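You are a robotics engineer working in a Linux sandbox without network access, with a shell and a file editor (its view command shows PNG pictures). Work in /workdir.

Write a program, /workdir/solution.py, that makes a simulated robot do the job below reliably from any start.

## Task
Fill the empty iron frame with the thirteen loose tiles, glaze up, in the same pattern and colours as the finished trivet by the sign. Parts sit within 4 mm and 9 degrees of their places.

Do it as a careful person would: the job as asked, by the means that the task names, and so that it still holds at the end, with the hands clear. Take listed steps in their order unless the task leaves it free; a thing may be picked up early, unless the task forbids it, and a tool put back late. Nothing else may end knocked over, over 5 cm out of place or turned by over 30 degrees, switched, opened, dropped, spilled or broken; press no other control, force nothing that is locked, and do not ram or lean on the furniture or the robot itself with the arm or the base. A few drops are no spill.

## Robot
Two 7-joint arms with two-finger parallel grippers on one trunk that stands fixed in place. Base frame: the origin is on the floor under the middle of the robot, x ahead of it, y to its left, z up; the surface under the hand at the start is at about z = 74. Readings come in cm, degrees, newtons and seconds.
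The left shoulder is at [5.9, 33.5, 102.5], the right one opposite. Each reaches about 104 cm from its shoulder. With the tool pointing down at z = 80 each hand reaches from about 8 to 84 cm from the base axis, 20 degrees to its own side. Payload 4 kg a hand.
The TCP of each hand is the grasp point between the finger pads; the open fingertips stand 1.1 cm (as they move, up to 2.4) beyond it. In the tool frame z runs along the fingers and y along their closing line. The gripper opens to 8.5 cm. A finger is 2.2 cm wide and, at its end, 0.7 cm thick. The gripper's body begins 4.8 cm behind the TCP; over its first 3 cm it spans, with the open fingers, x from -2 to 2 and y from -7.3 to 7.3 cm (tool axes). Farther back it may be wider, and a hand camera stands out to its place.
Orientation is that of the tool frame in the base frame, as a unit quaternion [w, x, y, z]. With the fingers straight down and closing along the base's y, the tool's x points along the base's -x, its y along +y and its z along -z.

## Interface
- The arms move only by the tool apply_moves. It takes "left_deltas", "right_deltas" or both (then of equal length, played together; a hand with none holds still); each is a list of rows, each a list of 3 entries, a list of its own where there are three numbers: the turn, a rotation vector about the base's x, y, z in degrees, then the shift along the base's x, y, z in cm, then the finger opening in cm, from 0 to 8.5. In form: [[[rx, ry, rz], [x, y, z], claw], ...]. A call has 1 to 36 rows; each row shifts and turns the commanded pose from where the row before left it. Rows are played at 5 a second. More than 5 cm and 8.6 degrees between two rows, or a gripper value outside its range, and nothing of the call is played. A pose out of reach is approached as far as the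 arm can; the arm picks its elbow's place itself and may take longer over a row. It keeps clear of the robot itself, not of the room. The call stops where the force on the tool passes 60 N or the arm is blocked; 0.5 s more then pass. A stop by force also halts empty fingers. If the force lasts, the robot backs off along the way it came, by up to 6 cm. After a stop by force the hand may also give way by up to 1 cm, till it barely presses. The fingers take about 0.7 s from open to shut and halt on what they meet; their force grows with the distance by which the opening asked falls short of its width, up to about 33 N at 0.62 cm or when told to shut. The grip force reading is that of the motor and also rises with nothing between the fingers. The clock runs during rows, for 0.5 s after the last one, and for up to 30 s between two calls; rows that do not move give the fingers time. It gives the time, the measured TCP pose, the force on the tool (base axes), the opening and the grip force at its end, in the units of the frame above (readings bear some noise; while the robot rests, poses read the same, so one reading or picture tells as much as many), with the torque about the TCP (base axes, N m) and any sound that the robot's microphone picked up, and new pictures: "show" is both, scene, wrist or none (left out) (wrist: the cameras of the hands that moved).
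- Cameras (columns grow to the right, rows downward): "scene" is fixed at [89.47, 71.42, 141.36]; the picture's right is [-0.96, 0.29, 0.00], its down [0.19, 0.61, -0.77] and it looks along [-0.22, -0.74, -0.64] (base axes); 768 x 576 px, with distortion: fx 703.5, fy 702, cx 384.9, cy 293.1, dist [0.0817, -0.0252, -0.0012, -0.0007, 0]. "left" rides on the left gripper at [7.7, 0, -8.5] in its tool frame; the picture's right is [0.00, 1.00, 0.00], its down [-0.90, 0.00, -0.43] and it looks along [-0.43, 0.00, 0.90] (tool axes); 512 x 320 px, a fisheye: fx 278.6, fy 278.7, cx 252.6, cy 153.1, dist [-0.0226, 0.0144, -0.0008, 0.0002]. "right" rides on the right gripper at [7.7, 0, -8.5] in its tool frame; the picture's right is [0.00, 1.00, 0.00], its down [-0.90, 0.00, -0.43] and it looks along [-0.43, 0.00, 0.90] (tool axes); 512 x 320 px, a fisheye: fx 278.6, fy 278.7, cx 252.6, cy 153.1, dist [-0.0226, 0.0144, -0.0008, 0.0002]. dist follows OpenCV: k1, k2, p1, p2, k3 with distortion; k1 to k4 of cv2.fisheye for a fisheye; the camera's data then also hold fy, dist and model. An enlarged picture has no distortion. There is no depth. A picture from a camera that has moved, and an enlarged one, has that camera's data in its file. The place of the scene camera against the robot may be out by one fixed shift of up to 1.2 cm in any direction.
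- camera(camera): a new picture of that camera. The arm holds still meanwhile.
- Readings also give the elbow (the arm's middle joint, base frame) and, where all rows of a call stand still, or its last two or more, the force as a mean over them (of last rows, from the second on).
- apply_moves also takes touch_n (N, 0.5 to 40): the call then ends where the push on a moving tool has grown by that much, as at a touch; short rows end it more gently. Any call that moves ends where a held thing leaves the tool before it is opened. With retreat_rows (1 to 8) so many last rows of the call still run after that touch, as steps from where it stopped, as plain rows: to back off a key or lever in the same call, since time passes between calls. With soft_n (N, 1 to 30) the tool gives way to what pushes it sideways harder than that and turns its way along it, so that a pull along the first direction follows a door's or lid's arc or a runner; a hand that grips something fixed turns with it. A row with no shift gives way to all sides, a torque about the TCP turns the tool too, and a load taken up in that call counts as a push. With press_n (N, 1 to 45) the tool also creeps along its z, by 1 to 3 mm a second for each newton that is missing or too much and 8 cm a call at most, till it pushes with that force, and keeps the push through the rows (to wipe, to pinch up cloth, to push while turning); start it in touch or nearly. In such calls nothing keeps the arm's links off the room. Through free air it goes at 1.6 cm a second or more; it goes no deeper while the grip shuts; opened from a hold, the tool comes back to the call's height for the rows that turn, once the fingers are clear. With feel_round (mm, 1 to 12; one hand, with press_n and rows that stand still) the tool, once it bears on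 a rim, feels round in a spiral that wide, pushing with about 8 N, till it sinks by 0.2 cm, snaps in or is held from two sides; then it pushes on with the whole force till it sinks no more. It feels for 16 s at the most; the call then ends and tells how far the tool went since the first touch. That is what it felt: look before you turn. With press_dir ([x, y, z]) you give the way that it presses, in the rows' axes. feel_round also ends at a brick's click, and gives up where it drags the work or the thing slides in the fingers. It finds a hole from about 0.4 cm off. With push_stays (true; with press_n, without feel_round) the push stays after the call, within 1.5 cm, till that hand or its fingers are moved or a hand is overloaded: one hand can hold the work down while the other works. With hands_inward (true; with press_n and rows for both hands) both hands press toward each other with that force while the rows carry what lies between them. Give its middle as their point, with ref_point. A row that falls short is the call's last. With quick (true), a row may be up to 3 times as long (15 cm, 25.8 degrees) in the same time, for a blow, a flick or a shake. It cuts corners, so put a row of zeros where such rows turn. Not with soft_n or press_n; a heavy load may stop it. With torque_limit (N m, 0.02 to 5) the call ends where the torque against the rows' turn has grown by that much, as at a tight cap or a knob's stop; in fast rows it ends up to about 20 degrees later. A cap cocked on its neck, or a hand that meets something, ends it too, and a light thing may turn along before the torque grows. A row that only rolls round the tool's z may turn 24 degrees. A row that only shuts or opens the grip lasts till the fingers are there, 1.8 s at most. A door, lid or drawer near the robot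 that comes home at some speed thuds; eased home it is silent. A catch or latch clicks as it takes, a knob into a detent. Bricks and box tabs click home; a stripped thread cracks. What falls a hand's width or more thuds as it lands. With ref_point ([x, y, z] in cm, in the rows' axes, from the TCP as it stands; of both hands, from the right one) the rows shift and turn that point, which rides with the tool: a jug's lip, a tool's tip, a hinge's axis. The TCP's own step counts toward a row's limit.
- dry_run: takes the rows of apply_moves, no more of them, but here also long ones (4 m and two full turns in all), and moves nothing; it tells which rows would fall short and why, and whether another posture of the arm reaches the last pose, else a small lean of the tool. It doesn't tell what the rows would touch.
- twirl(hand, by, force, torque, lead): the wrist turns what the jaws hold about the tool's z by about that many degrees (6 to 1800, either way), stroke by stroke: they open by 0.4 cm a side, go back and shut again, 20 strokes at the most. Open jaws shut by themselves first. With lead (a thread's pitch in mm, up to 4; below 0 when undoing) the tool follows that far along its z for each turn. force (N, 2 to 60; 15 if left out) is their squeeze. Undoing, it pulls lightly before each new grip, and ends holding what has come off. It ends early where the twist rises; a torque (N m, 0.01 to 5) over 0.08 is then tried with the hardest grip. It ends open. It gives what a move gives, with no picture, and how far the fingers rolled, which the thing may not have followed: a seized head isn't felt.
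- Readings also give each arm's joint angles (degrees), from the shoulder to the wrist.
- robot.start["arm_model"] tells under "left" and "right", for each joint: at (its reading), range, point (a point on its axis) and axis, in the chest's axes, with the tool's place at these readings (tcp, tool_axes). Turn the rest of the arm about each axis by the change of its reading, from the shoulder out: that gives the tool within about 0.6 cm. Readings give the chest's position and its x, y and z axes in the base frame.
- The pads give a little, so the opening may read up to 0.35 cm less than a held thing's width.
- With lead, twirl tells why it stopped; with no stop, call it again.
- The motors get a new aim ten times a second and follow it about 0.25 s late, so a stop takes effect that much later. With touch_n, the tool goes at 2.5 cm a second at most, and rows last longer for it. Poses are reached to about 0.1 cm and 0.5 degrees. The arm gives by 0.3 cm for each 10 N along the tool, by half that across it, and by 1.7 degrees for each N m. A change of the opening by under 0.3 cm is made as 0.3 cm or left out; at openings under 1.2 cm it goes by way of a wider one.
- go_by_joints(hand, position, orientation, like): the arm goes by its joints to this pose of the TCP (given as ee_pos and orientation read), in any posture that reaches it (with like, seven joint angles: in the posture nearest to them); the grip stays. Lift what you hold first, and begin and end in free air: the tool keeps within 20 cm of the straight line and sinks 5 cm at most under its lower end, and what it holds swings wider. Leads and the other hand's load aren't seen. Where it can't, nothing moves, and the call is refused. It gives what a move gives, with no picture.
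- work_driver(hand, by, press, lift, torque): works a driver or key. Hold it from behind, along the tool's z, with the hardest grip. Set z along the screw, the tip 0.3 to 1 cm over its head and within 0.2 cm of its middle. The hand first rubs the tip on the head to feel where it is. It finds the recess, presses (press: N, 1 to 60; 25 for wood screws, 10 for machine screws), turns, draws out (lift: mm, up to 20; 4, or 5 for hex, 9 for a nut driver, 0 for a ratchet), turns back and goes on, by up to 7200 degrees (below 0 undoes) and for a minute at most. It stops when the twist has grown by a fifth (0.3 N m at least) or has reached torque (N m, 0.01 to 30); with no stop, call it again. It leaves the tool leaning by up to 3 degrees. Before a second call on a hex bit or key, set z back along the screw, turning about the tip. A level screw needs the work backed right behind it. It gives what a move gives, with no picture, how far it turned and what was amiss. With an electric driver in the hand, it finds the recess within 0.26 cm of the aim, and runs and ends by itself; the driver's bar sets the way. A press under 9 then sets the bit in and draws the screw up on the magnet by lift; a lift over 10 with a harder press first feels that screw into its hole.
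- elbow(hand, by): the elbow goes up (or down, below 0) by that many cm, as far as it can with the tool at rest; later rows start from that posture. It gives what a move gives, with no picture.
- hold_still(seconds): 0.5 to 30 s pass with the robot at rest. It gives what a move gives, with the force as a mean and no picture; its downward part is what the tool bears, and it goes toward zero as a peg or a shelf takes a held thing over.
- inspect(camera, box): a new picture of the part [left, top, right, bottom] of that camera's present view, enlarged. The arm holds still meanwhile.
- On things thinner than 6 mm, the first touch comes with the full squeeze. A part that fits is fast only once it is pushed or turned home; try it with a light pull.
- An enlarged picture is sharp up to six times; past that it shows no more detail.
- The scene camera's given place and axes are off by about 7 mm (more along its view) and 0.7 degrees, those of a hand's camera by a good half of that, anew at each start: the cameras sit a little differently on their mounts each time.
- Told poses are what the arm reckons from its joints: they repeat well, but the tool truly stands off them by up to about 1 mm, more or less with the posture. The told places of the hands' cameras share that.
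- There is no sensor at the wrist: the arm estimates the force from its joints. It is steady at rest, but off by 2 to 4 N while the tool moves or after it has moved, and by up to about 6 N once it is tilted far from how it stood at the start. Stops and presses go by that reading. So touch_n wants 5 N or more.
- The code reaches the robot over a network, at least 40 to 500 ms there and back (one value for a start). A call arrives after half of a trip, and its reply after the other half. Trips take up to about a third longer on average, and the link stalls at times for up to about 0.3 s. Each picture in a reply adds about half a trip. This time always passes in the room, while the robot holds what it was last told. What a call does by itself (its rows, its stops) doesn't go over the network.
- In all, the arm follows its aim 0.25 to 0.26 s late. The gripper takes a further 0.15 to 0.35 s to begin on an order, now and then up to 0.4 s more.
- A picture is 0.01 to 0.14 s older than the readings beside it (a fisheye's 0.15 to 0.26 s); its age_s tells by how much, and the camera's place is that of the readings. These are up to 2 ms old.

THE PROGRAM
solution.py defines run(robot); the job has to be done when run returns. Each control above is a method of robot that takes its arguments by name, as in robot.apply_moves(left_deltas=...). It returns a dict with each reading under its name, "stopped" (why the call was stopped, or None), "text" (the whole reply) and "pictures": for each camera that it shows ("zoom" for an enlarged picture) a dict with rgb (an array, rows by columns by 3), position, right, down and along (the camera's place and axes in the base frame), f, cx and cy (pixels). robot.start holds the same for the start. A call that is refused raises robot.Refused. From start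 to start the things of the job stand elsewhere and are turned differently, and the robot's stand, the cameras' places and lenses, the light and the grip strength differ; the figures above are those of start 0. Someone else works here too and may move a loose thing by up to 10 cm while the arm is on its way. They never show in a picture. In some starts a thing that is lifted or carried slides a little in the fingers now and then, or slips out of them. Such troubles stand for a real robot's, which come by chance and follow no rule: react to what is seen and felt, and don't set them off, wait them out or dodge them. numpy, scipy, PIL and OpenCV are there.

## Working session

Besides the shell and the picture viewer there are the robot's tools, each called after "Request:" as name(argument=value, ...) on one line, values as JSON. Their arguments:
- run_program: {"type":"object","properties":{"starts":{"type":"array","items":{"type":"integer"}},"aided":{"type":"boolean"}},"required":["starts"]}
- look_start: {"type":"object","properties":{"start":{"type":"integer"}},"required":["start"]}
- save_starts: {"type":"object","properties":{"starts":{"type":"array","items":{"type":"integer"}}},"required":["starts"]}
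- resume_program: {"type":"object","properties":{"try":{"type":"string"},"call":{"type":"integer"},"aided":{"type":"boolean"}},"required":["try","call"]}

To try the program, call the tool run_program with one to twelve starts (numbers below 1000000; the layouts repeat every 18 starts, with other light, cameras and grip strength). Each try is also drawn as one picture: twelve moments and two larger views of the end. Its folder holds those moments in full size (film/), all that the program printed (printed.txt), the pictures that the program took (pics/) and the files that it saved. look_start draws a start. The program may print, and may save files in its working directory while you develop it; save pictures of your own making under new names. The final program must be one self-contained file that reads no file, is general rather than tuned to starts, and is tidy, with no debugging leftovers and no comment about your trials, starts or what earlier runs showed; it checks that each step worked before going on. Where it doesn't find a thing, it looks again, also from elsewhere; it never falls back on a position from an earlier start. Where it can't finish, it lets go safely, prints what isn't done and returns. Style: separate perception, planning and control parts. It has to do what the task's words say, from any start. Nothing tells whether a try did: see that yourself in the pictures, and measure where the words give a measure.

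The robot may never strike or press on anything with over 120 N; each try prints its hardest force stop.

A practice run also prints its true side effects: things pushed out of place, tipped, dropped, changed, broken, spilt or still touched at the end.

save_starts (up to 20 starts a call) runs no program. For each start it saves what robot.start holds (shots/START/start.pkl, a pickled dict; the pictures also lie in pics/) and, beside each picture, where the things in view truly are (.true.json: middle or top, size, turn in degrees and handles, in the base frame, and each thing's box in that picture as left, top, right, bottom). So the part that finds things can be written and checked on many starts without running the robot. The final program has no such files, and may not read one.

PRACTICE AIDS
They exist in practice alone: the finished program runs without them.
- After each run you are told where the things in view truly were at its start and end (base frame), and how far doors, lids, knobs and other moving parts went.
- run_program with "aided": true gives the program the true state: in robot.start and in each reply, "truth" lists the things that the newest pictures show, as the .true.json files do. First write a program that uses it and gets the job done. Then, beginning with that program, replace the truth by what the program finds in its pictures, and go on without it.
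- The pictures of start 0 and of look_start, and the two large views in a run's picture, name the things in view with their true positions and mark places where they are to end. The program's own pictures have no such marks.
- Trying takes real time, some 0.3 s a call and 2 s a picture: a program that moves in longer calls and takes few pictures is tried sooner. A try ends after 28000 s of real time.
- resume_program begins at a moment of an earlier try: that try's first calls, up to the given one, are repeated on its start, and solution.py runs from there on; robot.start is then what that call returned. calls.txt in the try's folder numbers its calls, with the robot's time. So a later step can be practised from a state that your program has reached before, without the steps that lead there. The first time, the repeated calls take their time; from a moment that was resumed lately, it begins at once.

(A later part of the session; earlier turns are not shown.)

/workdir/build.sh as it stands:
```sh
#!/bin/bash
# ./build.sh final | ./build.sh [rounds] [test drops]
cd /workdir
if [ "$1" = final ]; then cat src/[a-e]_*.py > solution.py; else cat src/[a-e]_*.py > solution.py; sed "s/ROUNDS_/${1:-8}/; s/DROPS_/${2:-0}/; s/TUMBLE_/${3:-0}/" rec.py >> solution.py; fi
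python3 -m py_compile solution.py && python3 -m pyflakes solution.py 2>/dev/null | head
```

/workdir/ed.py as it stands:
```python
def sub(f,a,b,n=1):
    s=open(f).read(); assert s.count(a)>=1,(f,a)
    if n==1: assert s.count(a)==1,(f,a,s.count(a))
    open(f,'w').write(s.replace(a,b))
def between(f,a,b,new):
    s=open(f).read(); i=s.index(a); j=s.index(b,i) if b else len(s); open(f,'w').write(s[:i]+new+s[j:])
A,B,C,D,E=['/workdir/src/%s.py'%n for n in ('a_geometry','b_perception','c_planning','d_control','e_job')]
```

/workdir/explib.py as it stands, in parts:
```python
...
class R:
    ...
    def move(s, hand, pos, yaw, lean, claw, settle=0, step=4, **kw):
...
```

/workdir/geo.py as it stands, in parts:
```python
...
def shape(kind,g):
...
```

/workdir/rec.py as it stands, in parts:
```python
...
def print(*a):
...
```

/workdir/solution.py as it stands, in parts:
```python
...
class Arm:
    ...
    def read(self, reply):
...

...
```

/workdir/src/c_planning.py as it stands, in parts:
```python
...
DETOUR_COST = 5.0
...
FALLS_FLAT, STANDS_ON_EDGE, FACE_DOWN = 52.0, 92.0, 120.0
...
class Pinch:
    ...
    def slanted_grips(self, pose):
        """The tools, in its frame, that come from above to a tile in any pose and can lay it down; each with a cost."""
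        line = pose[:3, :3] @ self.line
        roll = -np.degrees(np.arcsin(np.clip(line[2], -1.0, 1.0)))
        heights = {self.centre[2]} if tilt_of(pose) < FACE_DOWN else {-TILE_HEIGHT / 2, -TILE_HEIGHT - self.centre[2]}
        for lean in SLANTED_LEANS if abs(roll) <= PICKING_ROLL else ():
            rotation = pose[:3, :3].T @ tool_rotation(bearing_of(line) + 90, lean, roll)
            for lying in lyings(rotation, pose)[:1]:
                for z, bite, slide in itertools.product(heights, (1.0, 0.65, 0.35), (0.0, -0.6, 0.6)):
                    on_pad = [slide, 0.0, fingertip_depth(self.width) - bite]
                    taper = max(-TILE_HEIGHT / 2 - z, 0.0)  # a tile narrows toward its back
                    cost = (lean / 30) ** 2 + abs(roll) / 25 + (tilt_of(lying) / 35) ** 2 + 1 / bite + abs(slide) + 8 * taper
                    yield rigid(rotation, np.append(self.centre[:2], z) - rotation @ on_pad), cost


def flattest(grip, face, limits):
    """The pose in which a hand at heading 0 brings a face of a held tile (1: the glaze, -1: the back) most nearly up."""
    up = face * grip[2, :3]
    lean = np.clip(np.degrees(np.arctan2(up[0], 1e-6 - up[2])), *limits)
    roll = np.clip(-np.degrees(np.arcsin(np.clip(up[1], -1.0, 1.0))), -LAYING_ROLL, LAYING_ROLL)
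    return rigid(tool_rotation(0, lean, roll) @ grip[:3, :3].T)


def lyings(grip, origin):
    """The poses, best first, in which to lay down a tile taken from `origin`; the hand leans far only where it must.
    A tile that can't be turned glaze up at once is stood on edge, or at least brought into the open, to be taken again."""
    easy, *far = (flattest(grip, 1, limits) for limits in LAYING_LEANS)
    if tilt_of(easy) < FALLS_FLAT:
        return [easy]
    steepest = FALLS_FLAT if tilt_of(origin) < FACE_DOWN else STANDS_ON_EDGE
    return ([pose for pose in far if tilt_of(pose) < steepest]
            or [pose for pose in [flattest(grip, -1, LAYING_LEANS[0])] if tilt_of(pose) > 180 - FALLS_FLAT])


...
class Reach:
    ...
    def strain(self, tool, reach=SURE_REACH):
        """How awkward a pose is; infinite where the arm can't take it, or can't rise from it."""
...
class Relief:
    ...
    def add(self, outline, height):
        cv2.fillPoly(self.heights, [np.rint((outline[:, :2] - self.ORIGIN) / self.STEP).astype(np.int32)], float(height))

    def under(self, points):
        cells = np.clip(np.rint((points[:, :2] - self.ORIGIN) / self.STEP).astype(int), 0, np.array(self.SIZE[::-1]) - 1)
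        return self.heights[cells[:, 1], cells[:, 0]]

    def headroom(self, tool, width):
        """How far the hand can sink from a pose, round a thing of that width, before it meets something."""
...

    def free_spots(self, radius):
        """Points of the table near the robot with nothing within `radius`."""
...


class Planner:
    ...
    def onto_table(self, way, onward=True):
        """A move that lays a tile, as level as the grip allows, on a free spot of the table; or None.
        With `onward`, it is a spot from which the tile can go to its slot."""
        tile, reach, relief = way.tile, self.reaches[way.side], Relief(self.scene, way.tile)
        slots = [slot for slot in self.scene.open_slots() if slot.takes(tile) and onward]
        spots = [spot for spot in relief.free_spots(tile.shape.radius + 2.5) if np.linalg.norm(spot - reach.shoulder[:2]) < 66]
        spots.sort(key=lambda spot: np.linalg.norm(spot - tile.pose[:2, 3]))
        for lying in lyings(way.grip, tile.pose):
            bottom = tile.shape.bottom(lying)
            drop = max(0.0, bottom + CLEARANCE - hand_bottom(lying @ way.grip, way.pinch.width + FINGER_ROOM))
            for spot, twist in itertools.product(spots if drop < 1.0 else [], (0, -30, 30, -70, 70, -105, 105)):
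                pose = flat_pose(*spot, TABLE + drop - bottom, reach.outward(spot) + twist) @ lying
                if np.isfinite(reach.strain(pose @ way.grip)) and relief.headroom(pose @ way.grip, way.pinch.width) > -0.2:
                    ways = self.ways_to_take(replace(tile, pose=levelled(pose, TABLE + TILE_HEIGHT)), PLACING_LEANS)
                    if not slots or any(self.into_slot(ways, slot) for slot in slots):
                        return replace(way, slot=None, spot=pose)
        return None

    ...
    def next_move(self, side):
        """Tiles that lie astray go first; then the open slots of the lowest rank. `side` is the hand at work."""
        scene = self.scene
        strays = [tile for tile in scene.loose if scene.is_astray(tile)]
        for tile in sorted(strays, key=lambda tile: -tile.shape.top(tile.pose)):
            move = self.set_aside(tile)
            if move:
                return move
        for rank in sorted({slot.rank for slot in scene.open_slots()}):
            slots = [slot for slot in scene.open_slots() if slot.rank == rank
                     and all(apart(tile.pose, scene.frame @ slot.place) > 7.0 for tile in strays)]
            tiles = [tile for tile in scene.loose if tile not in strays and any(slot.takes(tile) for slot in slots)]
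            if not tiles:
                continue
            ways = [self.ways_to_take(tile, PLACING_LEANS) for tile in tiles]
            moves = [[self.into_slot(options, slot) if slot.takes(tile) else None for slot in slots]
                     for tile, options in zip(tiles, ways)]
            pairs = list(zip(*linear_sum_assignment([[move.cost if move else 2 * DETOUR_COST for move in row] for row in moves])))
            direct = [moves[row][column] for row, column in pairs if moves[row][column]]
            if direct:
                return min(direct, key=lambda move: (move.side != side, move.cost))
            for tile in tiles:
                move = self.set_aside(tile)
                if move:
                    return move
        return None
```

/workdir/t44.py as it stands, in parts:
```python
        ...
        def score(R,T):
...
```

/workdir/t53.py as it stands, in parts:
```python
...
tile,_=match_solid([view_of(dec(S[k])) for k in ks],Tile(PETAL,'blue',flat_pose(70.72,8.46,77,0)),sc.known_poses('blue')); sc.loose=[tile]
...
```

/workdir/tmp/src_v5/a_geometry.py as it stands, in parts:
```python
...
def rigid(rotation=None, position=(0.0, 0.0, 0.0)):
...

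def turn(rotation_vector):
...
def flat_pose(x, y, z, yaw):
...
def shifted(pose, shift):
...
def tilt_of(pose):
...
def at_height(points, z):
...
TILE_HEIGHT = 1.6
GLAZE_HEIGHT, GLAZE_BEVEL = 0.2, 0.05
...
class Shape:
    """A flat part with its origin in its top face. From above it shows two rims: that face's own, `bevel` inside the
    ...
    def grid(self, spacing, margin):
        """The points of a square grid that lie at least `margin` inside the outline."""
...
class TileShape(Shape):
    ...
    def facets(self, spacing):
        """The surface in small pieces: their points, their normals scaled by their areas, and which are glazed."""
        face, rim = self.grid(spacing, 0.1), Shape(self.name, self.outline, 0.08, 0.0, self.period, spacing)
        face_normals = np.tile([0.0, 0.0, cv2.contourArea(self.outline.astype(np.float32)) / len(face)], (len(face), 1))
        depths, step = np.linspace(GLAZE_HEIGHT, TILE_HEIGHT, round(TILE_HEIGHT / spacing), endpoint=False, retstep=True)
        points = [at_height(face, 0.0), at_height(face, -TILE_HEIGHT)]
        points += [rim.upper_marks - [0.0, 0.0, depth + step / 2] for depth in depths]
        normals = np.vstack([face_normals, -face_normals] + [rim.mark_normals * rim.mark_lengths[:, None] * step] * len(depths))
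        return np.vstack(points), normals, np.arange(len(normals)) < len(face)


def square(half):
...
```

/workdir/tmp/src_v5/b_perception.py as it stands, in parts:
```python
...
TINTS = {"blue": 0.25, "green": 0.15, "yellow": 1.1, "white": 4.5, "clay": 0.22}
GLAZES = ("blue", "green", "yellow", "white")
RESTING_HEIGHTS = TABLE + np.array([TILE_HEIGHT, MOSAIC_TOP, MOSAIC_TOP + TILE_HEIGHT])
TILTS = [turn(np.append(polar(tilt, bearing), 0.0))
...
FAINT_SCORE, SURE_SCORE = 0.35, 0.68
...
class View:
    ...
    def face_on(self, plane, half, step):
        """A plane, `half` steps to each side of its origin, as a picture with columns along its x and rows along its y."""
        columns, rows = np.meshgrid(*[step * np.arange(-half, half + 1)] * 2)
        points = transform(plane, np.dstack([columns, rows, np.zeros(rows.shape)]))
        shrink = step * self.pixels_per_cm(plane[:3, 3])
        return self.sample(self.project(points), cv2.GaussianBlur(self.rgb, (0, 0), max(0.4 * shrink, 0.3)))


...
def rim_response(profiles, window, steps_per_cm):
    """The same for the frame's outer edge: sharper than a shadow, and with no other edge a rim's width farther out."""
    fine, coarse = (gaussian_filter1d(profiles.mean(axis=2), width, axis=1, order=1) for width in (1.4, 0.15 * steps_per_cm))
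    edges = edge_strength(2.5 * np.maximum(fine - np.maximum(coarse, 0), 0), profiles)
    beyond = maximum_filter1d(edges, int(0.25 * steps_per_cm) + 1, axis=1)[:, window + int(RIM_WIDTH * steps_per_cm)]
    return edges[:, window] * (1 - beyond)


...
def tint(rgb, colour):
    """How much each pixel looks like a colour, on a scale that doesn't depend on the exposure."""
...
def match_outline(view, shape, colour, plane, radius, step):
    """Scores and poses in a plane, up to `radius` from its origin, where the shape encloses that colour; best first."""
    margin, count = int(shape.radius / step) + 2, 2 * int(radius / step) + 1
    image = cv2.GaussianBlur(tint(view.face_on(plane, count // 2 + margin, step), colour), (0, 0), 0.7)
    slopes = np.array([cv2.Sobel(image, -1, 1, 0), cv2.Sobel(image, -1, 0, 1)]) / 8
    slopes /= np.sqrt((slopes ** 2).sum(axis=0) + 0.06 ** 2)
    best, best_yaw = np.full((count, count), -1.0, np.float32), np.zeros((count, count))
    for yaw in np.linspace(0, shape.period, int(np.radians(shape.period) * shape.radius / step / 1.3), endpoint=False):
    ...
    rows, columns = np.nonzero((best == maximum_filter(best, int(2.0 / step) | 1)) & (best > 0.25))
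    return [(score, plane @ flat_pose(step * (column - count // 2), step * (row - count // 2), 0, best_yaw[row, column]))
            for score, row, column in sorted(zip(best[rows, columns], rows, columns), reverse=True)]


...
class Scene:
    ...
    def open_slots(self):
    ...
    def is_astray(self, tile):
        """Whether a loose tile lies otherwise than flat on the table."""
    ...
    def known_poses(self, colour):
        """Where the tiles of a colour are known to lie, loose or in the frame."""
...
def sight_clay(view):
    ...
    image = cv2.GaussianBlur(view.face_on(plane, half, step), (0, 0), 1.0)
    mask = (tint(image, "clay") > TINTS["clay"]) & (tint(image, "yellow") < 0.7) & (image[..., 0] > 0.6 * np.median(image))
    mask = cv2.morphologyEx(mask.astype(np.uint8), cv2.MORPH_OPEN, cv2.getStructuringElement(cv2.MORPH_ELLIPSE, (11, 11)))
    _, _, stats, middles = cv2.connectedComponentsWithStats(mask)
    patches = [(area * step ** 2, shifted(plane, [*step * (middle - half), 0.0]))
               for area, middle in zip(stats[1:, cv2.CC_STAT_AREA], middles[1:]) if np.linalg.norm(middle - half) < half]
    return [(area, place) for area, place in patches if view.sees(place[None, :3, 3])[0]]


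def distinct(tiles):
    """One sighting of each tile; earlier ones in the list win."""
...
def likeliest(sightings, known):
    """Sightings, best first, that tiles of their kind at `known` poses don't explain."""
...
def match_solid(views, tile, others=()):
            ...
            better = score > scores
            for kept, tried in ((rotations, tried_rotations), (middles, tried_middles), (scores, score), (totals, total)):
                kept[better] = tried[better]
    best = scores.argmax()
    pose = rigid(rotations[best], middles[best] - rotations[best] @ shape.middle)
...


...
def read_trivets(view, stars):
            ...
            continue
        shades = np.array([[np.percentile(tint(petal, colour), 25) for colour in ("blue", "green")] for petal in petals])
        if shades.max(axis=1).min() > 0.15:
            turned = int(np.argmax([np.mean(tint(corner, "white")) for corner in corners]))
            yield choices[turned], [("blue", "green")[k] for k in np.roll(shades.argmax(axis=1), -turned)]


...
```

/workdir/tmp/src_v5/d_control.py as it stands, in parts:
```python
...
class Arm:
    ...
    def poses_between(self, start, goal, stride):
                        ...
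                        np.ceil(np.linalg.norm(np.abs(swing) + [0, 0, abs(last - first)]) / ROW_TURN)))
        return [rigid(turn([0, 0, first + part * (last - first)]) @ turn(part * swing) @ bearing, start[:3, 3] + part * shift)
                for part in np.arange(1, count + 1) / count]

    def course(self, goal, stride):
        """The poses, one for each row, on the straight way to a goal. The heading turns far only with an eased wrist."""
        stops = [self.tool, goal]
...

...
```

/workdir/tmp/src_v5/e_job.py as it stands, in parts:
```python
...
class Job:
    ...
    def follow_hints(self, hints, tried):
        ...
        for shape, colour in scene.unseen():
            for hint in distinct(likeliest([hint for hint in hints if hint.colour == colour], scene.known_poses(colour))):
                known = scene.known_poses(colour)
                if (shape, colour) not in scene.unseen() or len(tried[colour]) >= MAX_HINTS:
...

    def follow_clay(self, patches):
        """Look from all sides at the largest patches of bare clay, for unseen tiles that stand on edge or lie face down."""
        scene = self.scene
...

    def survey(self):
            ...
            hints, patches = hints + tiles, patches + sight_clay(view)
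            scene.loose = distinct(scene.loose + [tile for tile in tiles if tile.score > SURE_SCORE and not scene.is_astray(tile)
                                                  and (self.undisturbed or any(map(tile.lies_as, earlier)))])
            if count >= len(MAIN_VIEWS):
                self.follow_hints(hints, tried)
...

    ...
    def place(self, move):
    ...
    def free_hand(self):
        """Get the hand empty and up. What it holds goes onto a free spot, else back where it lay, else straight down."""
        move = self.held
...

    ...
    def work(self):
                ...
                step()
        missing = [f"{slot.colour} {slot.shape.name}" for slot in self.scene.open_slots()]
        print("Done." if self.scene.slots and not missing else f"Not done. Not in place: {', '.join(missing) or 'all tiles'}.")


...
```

```bash
cd /workdir && cat > e6.py <<'EOF'
from ed import *
sub(A,'''        face, rim = self.grid(spacing, 0.1), Shape(self.name, self.outline, 0.08, 0.0, self.period, spacing)
        face_normals = np.tile([0.0, 0.0, cv2.contourArea(self.outline.astype(np.float32)) / len(face)], (len(face), 1))
        depths, step = np.linspace(GLAZE_HEIGHT, TILE_HEIGHT, round(TILE_HEIGHT / spacing), endpoint=False, retstep=True)
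        points = [at_height(face, 0.0), at_height(face, -TILE_HEIGHT)]
        points += [rim.upper_marks - [0.0, 0.0, depth + step / 2] for depth in depths]
        normals = np.vstack([face_normals, -face_normals] + [rim.mark_normals * rim.mark_lengths[:, None] * step] * len(depths))
''','''        face, rim = self.grid(spacing, 0.1), Shape(self.name, self.outline, 0.08, 0.0, self.period, spacing)
        layers = round(TILE_HEIGHT / spacing)
        depths, step = np.linspace(GLAZE_HEIGHT, TILE_HEIGHT, layers, endpoint=False, retstep=True)
        points = [at_height(face, 0.0), at_height(face, -TILE_HEIGHT)]
        points += [rim.upper_marks - [0.0, 0.0, depth + step / 2] for depth in depths]
        face_normals = np.tile([0.0, 0.0, cv2.contourArea(self.outline.astype(np.float32)) / len(face)], (len(face), 1))
        side_normals = rim.mark_normals * rim.mark_lengths[:, None] * step
        normals = np.vstack([face_normals, -face_normals] + [side_normals] * layers)
''')
sub(B,'''"""A plane, `half` steps to each side of its origin, as a picture with columns along its x and rows along its y."""''',
 '''"""A plane, `half` steps to each side of its origin, as a picture: columns along its x, rows along its y."""''')
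sub(B,'''    fine, coarse = (gaussian_filter1d(profiles.mean(axis=2), width, axis=1, order=1) for width in (1.4, 0.15 * steps_per_cm))
''','''    grey = profiles.mean(axis=2)
    fine, coarse = (gaussian_filter1d(grey, width, axis=1, order=1) for width in (1.4, 0.15 * steps_per_cm))
''')
sub(B,'''    return [(score, plane @ flat_pose(step * (column - count // 2), step * (row - count // 2), 0, best_yaw[row, column]))
''','''    offsets = step * (np.arange(count) - count // 2)
    return [(score, plane @ flat_pose(offsets[column], offsets[row], 0, best_yaw[row, column]))
''')
sub(B,'''    mask = (tint(image, "clay") > TINTS["clay"]) & (tint(image, "yellow") < 0.7) & (image[..., 0] > 0.6 * np.median(image))
    mask = cv2.morphologyEx(mask.astype(np.uint8), cv2.MORPH_OPEN, cv2.getStructuringElement(cv2.MORPH_ELLIPSE, (11, 11)))
    _, _, stats, middles = cv2.connectedComponentsWithStats(mask)
    patches = [(area * step ** 2, shifted(plane, [*step * (middle - half), 0.0]))
               for area, middle in zip(stats[1:, cv2.CC_STAT_AREA], middles[1:]) if np.linalg.norm(middle - half) < half]
''','''    lit = image[..., 0] > 0.6 * np.median(image)
    mask = (lit & (tint(image, "clay") > TINTS["clay"]) & (tint(image, "yellow") < 0.7)).astype(np.uint8)
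    mask = cv2.morphologyEx(mask, cv2.MORPH_OPEN, cv2.getStructuringElement(cv2.MORPH_ELLIPSE, (11, 11)))
    _, _, stats, middles = cv2.connectedComponentsWithStats(mask)
    patches = [(area * step ** 2, shifted(plane, [*step * offset, 0.0]))
               for area, offset in zip(stats[1:, cv2.CC_STAT_AREA], middles[1:] - half)
               if np.linalg.norm(offset) < half]
''')
sub(B,'''            for kept, tried in ((rotations, tried_rotations), (middles, tried_middles), (scores, score), (totals, total)):
                kept[better] = tried[better]
''','''            rotations[better], middles[better] = tried_rotations[better], tried_middles[better]
            scores[better], totals[better] = score[better], total[better]
''')
sub(B,'''        shades = np.array([[np.percentile(tint(petal, colour), 25) for colour in ("blue", "green")] for petal in petals])
''','''        shades = np.array([[np.percentile(tint(petal, colour), 25) for colour in PETAL_COLOURS] for petal in petals])
''')
sub(B,'''[("blue", "green")[k] for k in np.roll''','''[PETAL_COLOURS[k] for k in np.roll''')
sub(B,'''GLAZES = ("blue", "green", "yellow", "white")
''','''PETAL_COLOURS = ("blue", "green")
GLAZES = (*PETAL_COLOURS, "yellow", "white")
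''')
sub(C,'''"""The tools, in its frame, that come from above to a tile in any pose and can lay it down; each with a cost."""''',
      '''"""The tools, in its frame, that come from above to a tile in any pose and can lay it down; with their costs."""''') if 0 else None
sub(C,'''        """The tools, in its frame, that come from above to a tile in any pose and can lay it down; each with a cost."""
''','''        """The tools, in its frame, that come from above to a tile in any pose and can lay it down; and their costs."""
''')
sub(C,'''        heights = {self.centre[2]} if tilt_of(pose) < FACE_DOWN else {-TILE_HEIGHT / 2, -TILE_HEIGHT - self.centre[2]}
''','''        heights = {self.centre[2]} if tilt_of(pose) < FACE_DOWN else {-TILE_HEIGHT / 2, -TILE_HEIGHT - self.centre[2]}
''')
sub(C,'''            for lying in lyings(rotation, pose)[:1]:
                for z, bite''','''            for lying in lyings(rotation, pose)[:1]:
                slant = (lean / 30) ** 2 + abs(roll) / 25 + (tilt_of(lying) / 35) ** 2
                for z, bite''')
sub(C,'''                    cost = (lean / 30) ** 2 + abs(roll) / 25 + (tilt_of(lying) / 35) ** 2 + 1 / bite + abs(slide) + 8 * taper
''','''                    cost = slant + 1 / bite + abs(slide) + 8 * taper
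''')
sub(C,'''"""The pose in which a hand at heading 0 brings a face of a held tile (1: the glaze, -1: the back) most nearly up."""''',
      '''"""The pose in which a hand at heading 0 brings a held tile's face (1: glaze, -1: back) most nearly up."""''')
sub(C,'''    A tile that can't be turned glaze up at once is stood on edge, or at least brought into the open, to be taken again."""''',
      '''    A tile that can't be turned glaze up at once is stood on edge, or just brought into the open, for a new grip."""''')
sub(C,'''        cv2.fillPoly(self.heights, [np.rint((outline[:, :2] - self.ORIGIN) / self.STEP).astype(np.int32)], float(height))

    def under(self, points):
        cells = np.clip(np.rint((points[:, :2] - self.ORIGIN) / self.STEP).astype(int), 0, np.array(self.SIZE[::-1]) - 1)
        return self.heights[cells[:, 1], cells[:, 0]]
''','''        cv2.fillPoly(self.heights, [self.cells(outline)], float(height))

    def cells(self, points):
        return np.rint((points[:, :2] - self.ORIGIN) / self.STEP).astype(np.int32)

    def under(self, points):
        columns, rows = np.clip(self.cells(points), 0, np.array(self.SIZE[::-1]) - 1).T
        return self.heights[rows, columns]
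''')
sub(C,'''        spots = [spot for spot in relief.free_spots(tile.shape.radius + 2.5) if np.linalg.norm(spot - reach.shoulder[:2]) < 66]
''','''        spots = [spot for spot in relief.free_spots(tile.shape.radius + 2.5)
                 if np.linalg.norm(spot - reach.shoulder[:2]) < 66]
''')
sub(C,'''                if np.isfinite(reach.strain(pose @ way.grip)) and relief.headroom(pose @ way.grip, way.pinch.width) > -0.2:
''','''                tool = pose @ way.grip
                if np.isfinite(reach.strain(tool)) and relief.headroom(tool, way.pinch.width) > -0.2:
''')
sub(C,'''            pairs = list(zip(*linear_sum_assignment([[move.cost if move else 2 * DETOUR_COST for move in row] for row in moves])))
            direct = [moves[row][column] for row, column in pairs if moves[row][column]]
''','''            costs = [[move.cost if move else 2 * DETOUR_COST for move in row] for row in moves]
            direct = [moves[row][column] for row, column in zip(*linear_sum_assignment(costs)) if moves[row][column]]
''')
sub(D,'''        return [rigid(turn([0, 0, first + part * (last - first)]) @ turn(part * swing) @ bearing, start[:3, 3] + part * shift)
''','''        return [rigid(turn([0, 0, first + part * (last - first)]) @ turn(part * swing) @ bearing,
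                      start[:3, 3] + part * shift)
''')
sub(D,'''"""The poses, one for each row, on the straight way to a goal. The heading turns far only with an eased wrist."""''',
      '''"""The poses, one a row, on the straight way to a goal. The heading turns far only with an eased wrist."""''')
sub(E,'''            for hint in distinct(likeliest([hint for hint in hints if hint.colour == colour], scene.known_poses(colour))):
''','''            sightings = [hint for hint in hints if hint.colour == colour]
            for hint in distinct(likeliest(sightings, scene.known_poses(colour))):
''')
sub(E,'''"""Look from all sides at the largest patches of bare clay, for unseen tiles that stand on edge or lie face down."""''',
      '''"""Look from all sides at the largest patches of bare clay, for unseen tiles on edge or face down."""''')
sub(E,'''            scene.loose = distinct(scene.loose + [tile for tile in tiles if tile.score > SURE_SCORE and not scene.is_astray(tile)
                                                  and (self.undisturbed or any(map(tile.lies_as, earlier)))])
''','''            plain = [tile for tile in tiles if tile.score > SURE_SCORE and not scene.is_astray(tile)
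                     and (self.undisturbed or any(map(tile.lies_as, earlier)))]
            scene.loose = distinct(scene.loose + plain)
''')
sub(E,'''"""Get the hand empty and up. What it holds goes onto a free spot, else back where it lay, else straight down."""''',
      '''"""Get the hand empty and up. What it holds goes onto a free spot, else where it lay, else straight down."""''')
sub(E,'''        missing = [f"{slot.colour} {slot.shape.name}" for slot in self.scene.open_slots()]
        print("Done." if self.scene.slots and not missing else f"Not done. Not in place: {', '.join(missing) or 'all tiles'}.")
''','''        self.report()

    def report(self):
        missing = [f"{slot.colour} {slot.shape.name}" for slot in self.scene.open_slots()]
        if not self.scene.slots:
            print("Not done: no tile is in place.")
        elif missing:
            print(f"Not done. Not in place: {', '.join(missing)}.")
        else:
            print("Done: all thirteen tiles are in place.")
''')
EOF
cp -r src tmp/src_v6 && PYTHONPATH=. python3 e6.py; awk 'length>120 {print FILENAME":"FNR": "length}' src/*.py; python3 t53.py 2>&1 | tail -2 | cut -c1-200; cat rec.py
```

```text
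(70.89 8.73 76.08 yaw 69.9 tilt 159.0) 78.3117852349782 75.40095310594903
(Pinch(centre=(np.float64(-0.49022677656442615), np.float64(0.30139692178171973), np.float64(-0.25)), line=(np.float64(-0.7071067811865476), np.float64(-0.7071067811865475), np.float64(-0.0)), width=n


import pickle as _pickle, sys as _sys, time as _time
_log_file=open('log.txt','w')
def _log(*a):
    _log_file.write(' '.join(str(x) for x in a)+'\n'); _log_file.flush()
def _desc(p): return 'None' if p is None else '(%.2f %.2f %.2f yaw %.1f tilt %.1f)'%(*p[:3,3],yaw_of(p),tilt_of(p))
def _hlr(t): return '%.0f/%.0f/%.0f'%(heading_of(t),np.degrees(np.arctan2(t[2,0],-t[2,2])),-np.degrees(np.arcsin(t[2,1])))
class _Recorder:
    def __init__(self, robot):
        self._r=robot; self.start=robot.start; self.Refused=robot.Refused; self.shots=0; self.last=robot.start; self.n=0; self.truth=None
    def __getattr__(self, name):
        def call(**kw):
            rep=getattr(self._r,name)(**kw); self.n+=1; self.truth=rep.get('truth')
            f=_sys._getframe(1); chain=[]; goal=None
            while f and len(chain)<7:
                chain.append(f.f_code.co_name)
                if f.f_code.co_name=='feel_to': goal=f.f_locals['goal']
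                if f.f_code.co_name=='travel': goal=f.f_locals['goal']
                f=f.f_back
            arm=_sys._getframe(1).f_locals.get('self'); chain=chain[1:]
            if name=='inspect':
                p=dict(rep['pictures']['zoom']); p.update(cam=kw['camera'],box=kw['box'],call=self.n,chain=chain,truth=rep.get('truth'),prev={k:v for k,v in self.last.items() if k not in('pictures','truth','text','arm_model')})
                p['mount']=arm.mount; p['lift']=arm.lift; p['tool']=arm.tool
                p['rgb']=cv2.imencode('.png',p['rgb'])[1]
                with open('shots.pkl','ab') as out: _pickle.dump(p,out)
                _log(f'  [{self.n}] picture {self.shots} {"<".join(chain[1:3]) if chain[1]=="look_down" else chain[1]} f={p["f"]:.0f}'); self.shots+=1
            else:
                self.last=rep
                side=arm.side; err=''
                if goal is not None:
                    w,x,y,z=rep[side+'_orientation']; R=Rotation.from_quat([x,y,z,w]).as_matrix()
                    err='err %s %s'%(np.round(np.array(rep[side+'_ee_pos'])+[0,0,arm.lift]-goal[:3,3],2).tolist(),np.round(turn_vector(R@goal[:3,:3].T),1).tolist())
                err+=' J%s'%np.round(rep[side+'_joint angles']).astype(int)[[2,4,5,6]].tolist()
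                notes=[l for l in rep['text'].split('\n') if not l.startswith(('left_','right_','chest','clock')) and 'joints allow' not in l and l.strip()]
                _log(f'  [{self.n}] t={rep.get("clock")} {"<".join(chain[1:3])} {side[0]} {np.round(rep.get(side+"_ee_pos"),1).tolist()} {err} w={rep.get(side+"_width")} F={rep.get(side+"_wrist_force")}', ' | '.join(n[:110] for n in notes))
            return rep
        return call
def _wrap(name,show):
    f=globals()[name]
    def g(*a,**k):
        r=f(*a,**k); _log('    '+name,show(r,a)); return r
    globals()[name]=g
_fit=fit_outline; _fits=[]
def fit_outline(*a,**k):
    r=_fit(*a,**k); _fits.append('%.2f/%.2f'%(r.support,r.seen))
    return r
def _take():
    s=' '.join(_fits); _fits.clear(); return s
_wrap('locate_tile',lambda r,a:f'{a[1]} {_desc(r)} from {_desc(a[1].pose)} {_take()}')
_wrap('match_solid',lambda r,a:f'{a[1]} {_desc(r[0].pose)} ratio {r[0].score:.2f} area {r[1]:.1f} from {_desc(a[1].pose)}')
_glance=glance_at_slot
def glance_at_slot(view,frame,slot):
    r=_glance(view,frame,slot); s=_take()
    if r=='unclear' or (r=='bare')==slot.filled: _log('    glance',slot.colour,_desc(frame@slot.place),r,'was filled' if slot.filled else 'was open',s)
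    return r
_wrap('locate_frame',lambda r,a:f'{_desc(r)} from {_desc(a[1])} {_take()}')
_wrap('solve_mount',lambda r,a:f'{np.round(r[0][:3,3],2)} {np.round(turn_vector(r[0][:3,:3]),2)} worst {r[1]:.1f}')
_next=Planner.next_move
def _next_move(self,side):
    m=_next(self,side)
    if m: _log('MOVE',m.tile,_desc(m.tile.pose),m.side,'hlr %s'%_hlr(m.tile.pose@m.grip),'w %.2f'%m.pinch.width,'cost %.1f'%m.cost,'SLOT' if m.slot else 'ASIDE '+_hlr(m.spot@m.grip),_desc(m.spot))
    else: _log('NO MOVE; open',len(self.scene.open_slots()),'loose',[str(t)+_desc(t.pose) for t in self.scene.loose])
    return m
Planner.next_move=_next_move
_survey=Job.survey
def _survey2(self):
    _log('SURVEY'); _survey(self); s=self.scene
    _log('SURVEYED frame',_desc(s.frame),'trivet',_desc(s.trivet),'open',len(s.open_slots()),'loose',len(s.loose),'unseen',[c for _,c in s.unseen()],'odd',[str(t)+_desc(t.pose) for t in s.loose if tilt_of(t.pose)>1 or t.pose[2,3]>75.7])
Job.survey=_survey2
_print=print
def print(*a):
    _log('PRINT',*a); _print(*a)
MAX_ROUNDS=int('ROUNDS_')
DROPS=int('DROPS_'); TUMBLE=float('TUMBLE_')
_carry=Job.carry; _rng=None; _dropped=set()
def _carry2(self,goal):
    global _rng
    if _rng is None: _rng=np.random.default_rng(int(self.arms['left'].lens['f']*1000)+int(self.scene.frame[0,3]*10))
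    _carry(self,goal)
    move=self.held
    if DROPS and move.slot and len(_dropped)<DROPS and move.slot not in _dropped and _rng.random()<max(DROPS,2.2)/11:
        _dropped.add(move.slot)
        way=move.tile.pose[:2,3]-goal[:2,3]; way/=np.linalg.norm(way)
        far=next(d for d in np.arange(0,30,.2) if not within_frame(self.scene.frame,shifted(goal,[*(d*way),0]),2.0))
        off=way*far*_rng.random()
        tool=shifted(self.arm.tool,[*off,0])@flat_pose(0,0,0,_rng.normal()*2*np.linalg.norm(off))
        if _rng.random()<TUMBLE:
            self.arm.travel(raised(tool,5))
            tool=rigid(tool_rotation(-70*self.arm.sign,82),[tool[0,3]-3,tool[1,3],84.5])
            _log('TUMBLE')
        self.arm.travel(tool)
        self.arm.set_claw(move.pinch.width+1.0); self.arm.play(self.arm.still_rows(3))
        _log('TESTDROP',move.tile,'off',np.round(off,1),'at',_desc(self.arm.tool@np.linalg.inv(move.grip)))
        raise Setback('test drop')
Job.carry=_carry2
_mf=Job.find_frame
def _mf2(self,tour):
    r=_mf(self,tour)
    t=self.arm.robot.truth or []
    _log('TRUTH odd',[(x['name'],x['centre'],x['yaw'],x['tilt']) for x in t if 'tile' in x['name'] and (x['tilt']>2 or min(abs(x['centre'][2]-z) for z in (74.8,76.2))>.15)])
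    return r
Job.find_frame=_mf2
_run=run
def run(robot):
    _run(_Recorder(robot))
```

```bash
cd /workdir && ./build.sh final && wc -l solution.py && tail -22 solution.py && python3 - <<'EOF'
import ast,re
src=open('/workdir/solution.py').read(); t=ast.parse(src)
names=[n.id for n in ast.walk(t) if isinstance(n,ast.Name) and isinstance(n.ctx,ast.Load)]+[n.attr for n in ast.walk(t) if isinstance(n,ast.Attribute) and isinstance(n.ctx,ast.Load)]
defs=[n.name for n in ast.walk(t) if isinstance(n,(ast.FunctionDef,ast.ClassDef))]+[n.id for n in ast.walk(t) if isinstance(n,ast.Name) and isinstance(n.ctx,ast.Store)]+[(a.asname or a.name) for n in ast.walk(t) if isinstance(n,(ast.Import,ast.ImportFrom)) for a in n.names]+[n.attr for n in ast.walk(t) if isinstance(n,ast.Attribute) and isinstance(n.ctx,ast.Store)]
print('unused',sorted(set(defs)-set(names)))
EOF
```

```text
1646 solution.py
        for _ in range(MAX_ROUNDS):
            with surviving_setbacks():
                self.free_hand()
                if not self.work_round():
                    break
        for step in (self.free_hand, self.park):
            with surviving_setbacks():
                step()
        self.report()

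    def report(self):
        missing = [f"{slot.colour} {slot.shape.name}" for slot in self.scene.open_slots()]
        if not self.scene.slots:
            print("Not done: no tile is in place.")
        elif missing:
            print(f"Not done. Not in place: {', '.join(missing)}.")
        else:
            print("Done: all thirteen tiles are in place.")


def run(robot):
    Job(robot).work()
unused ['_', '__str__', 'run']
```

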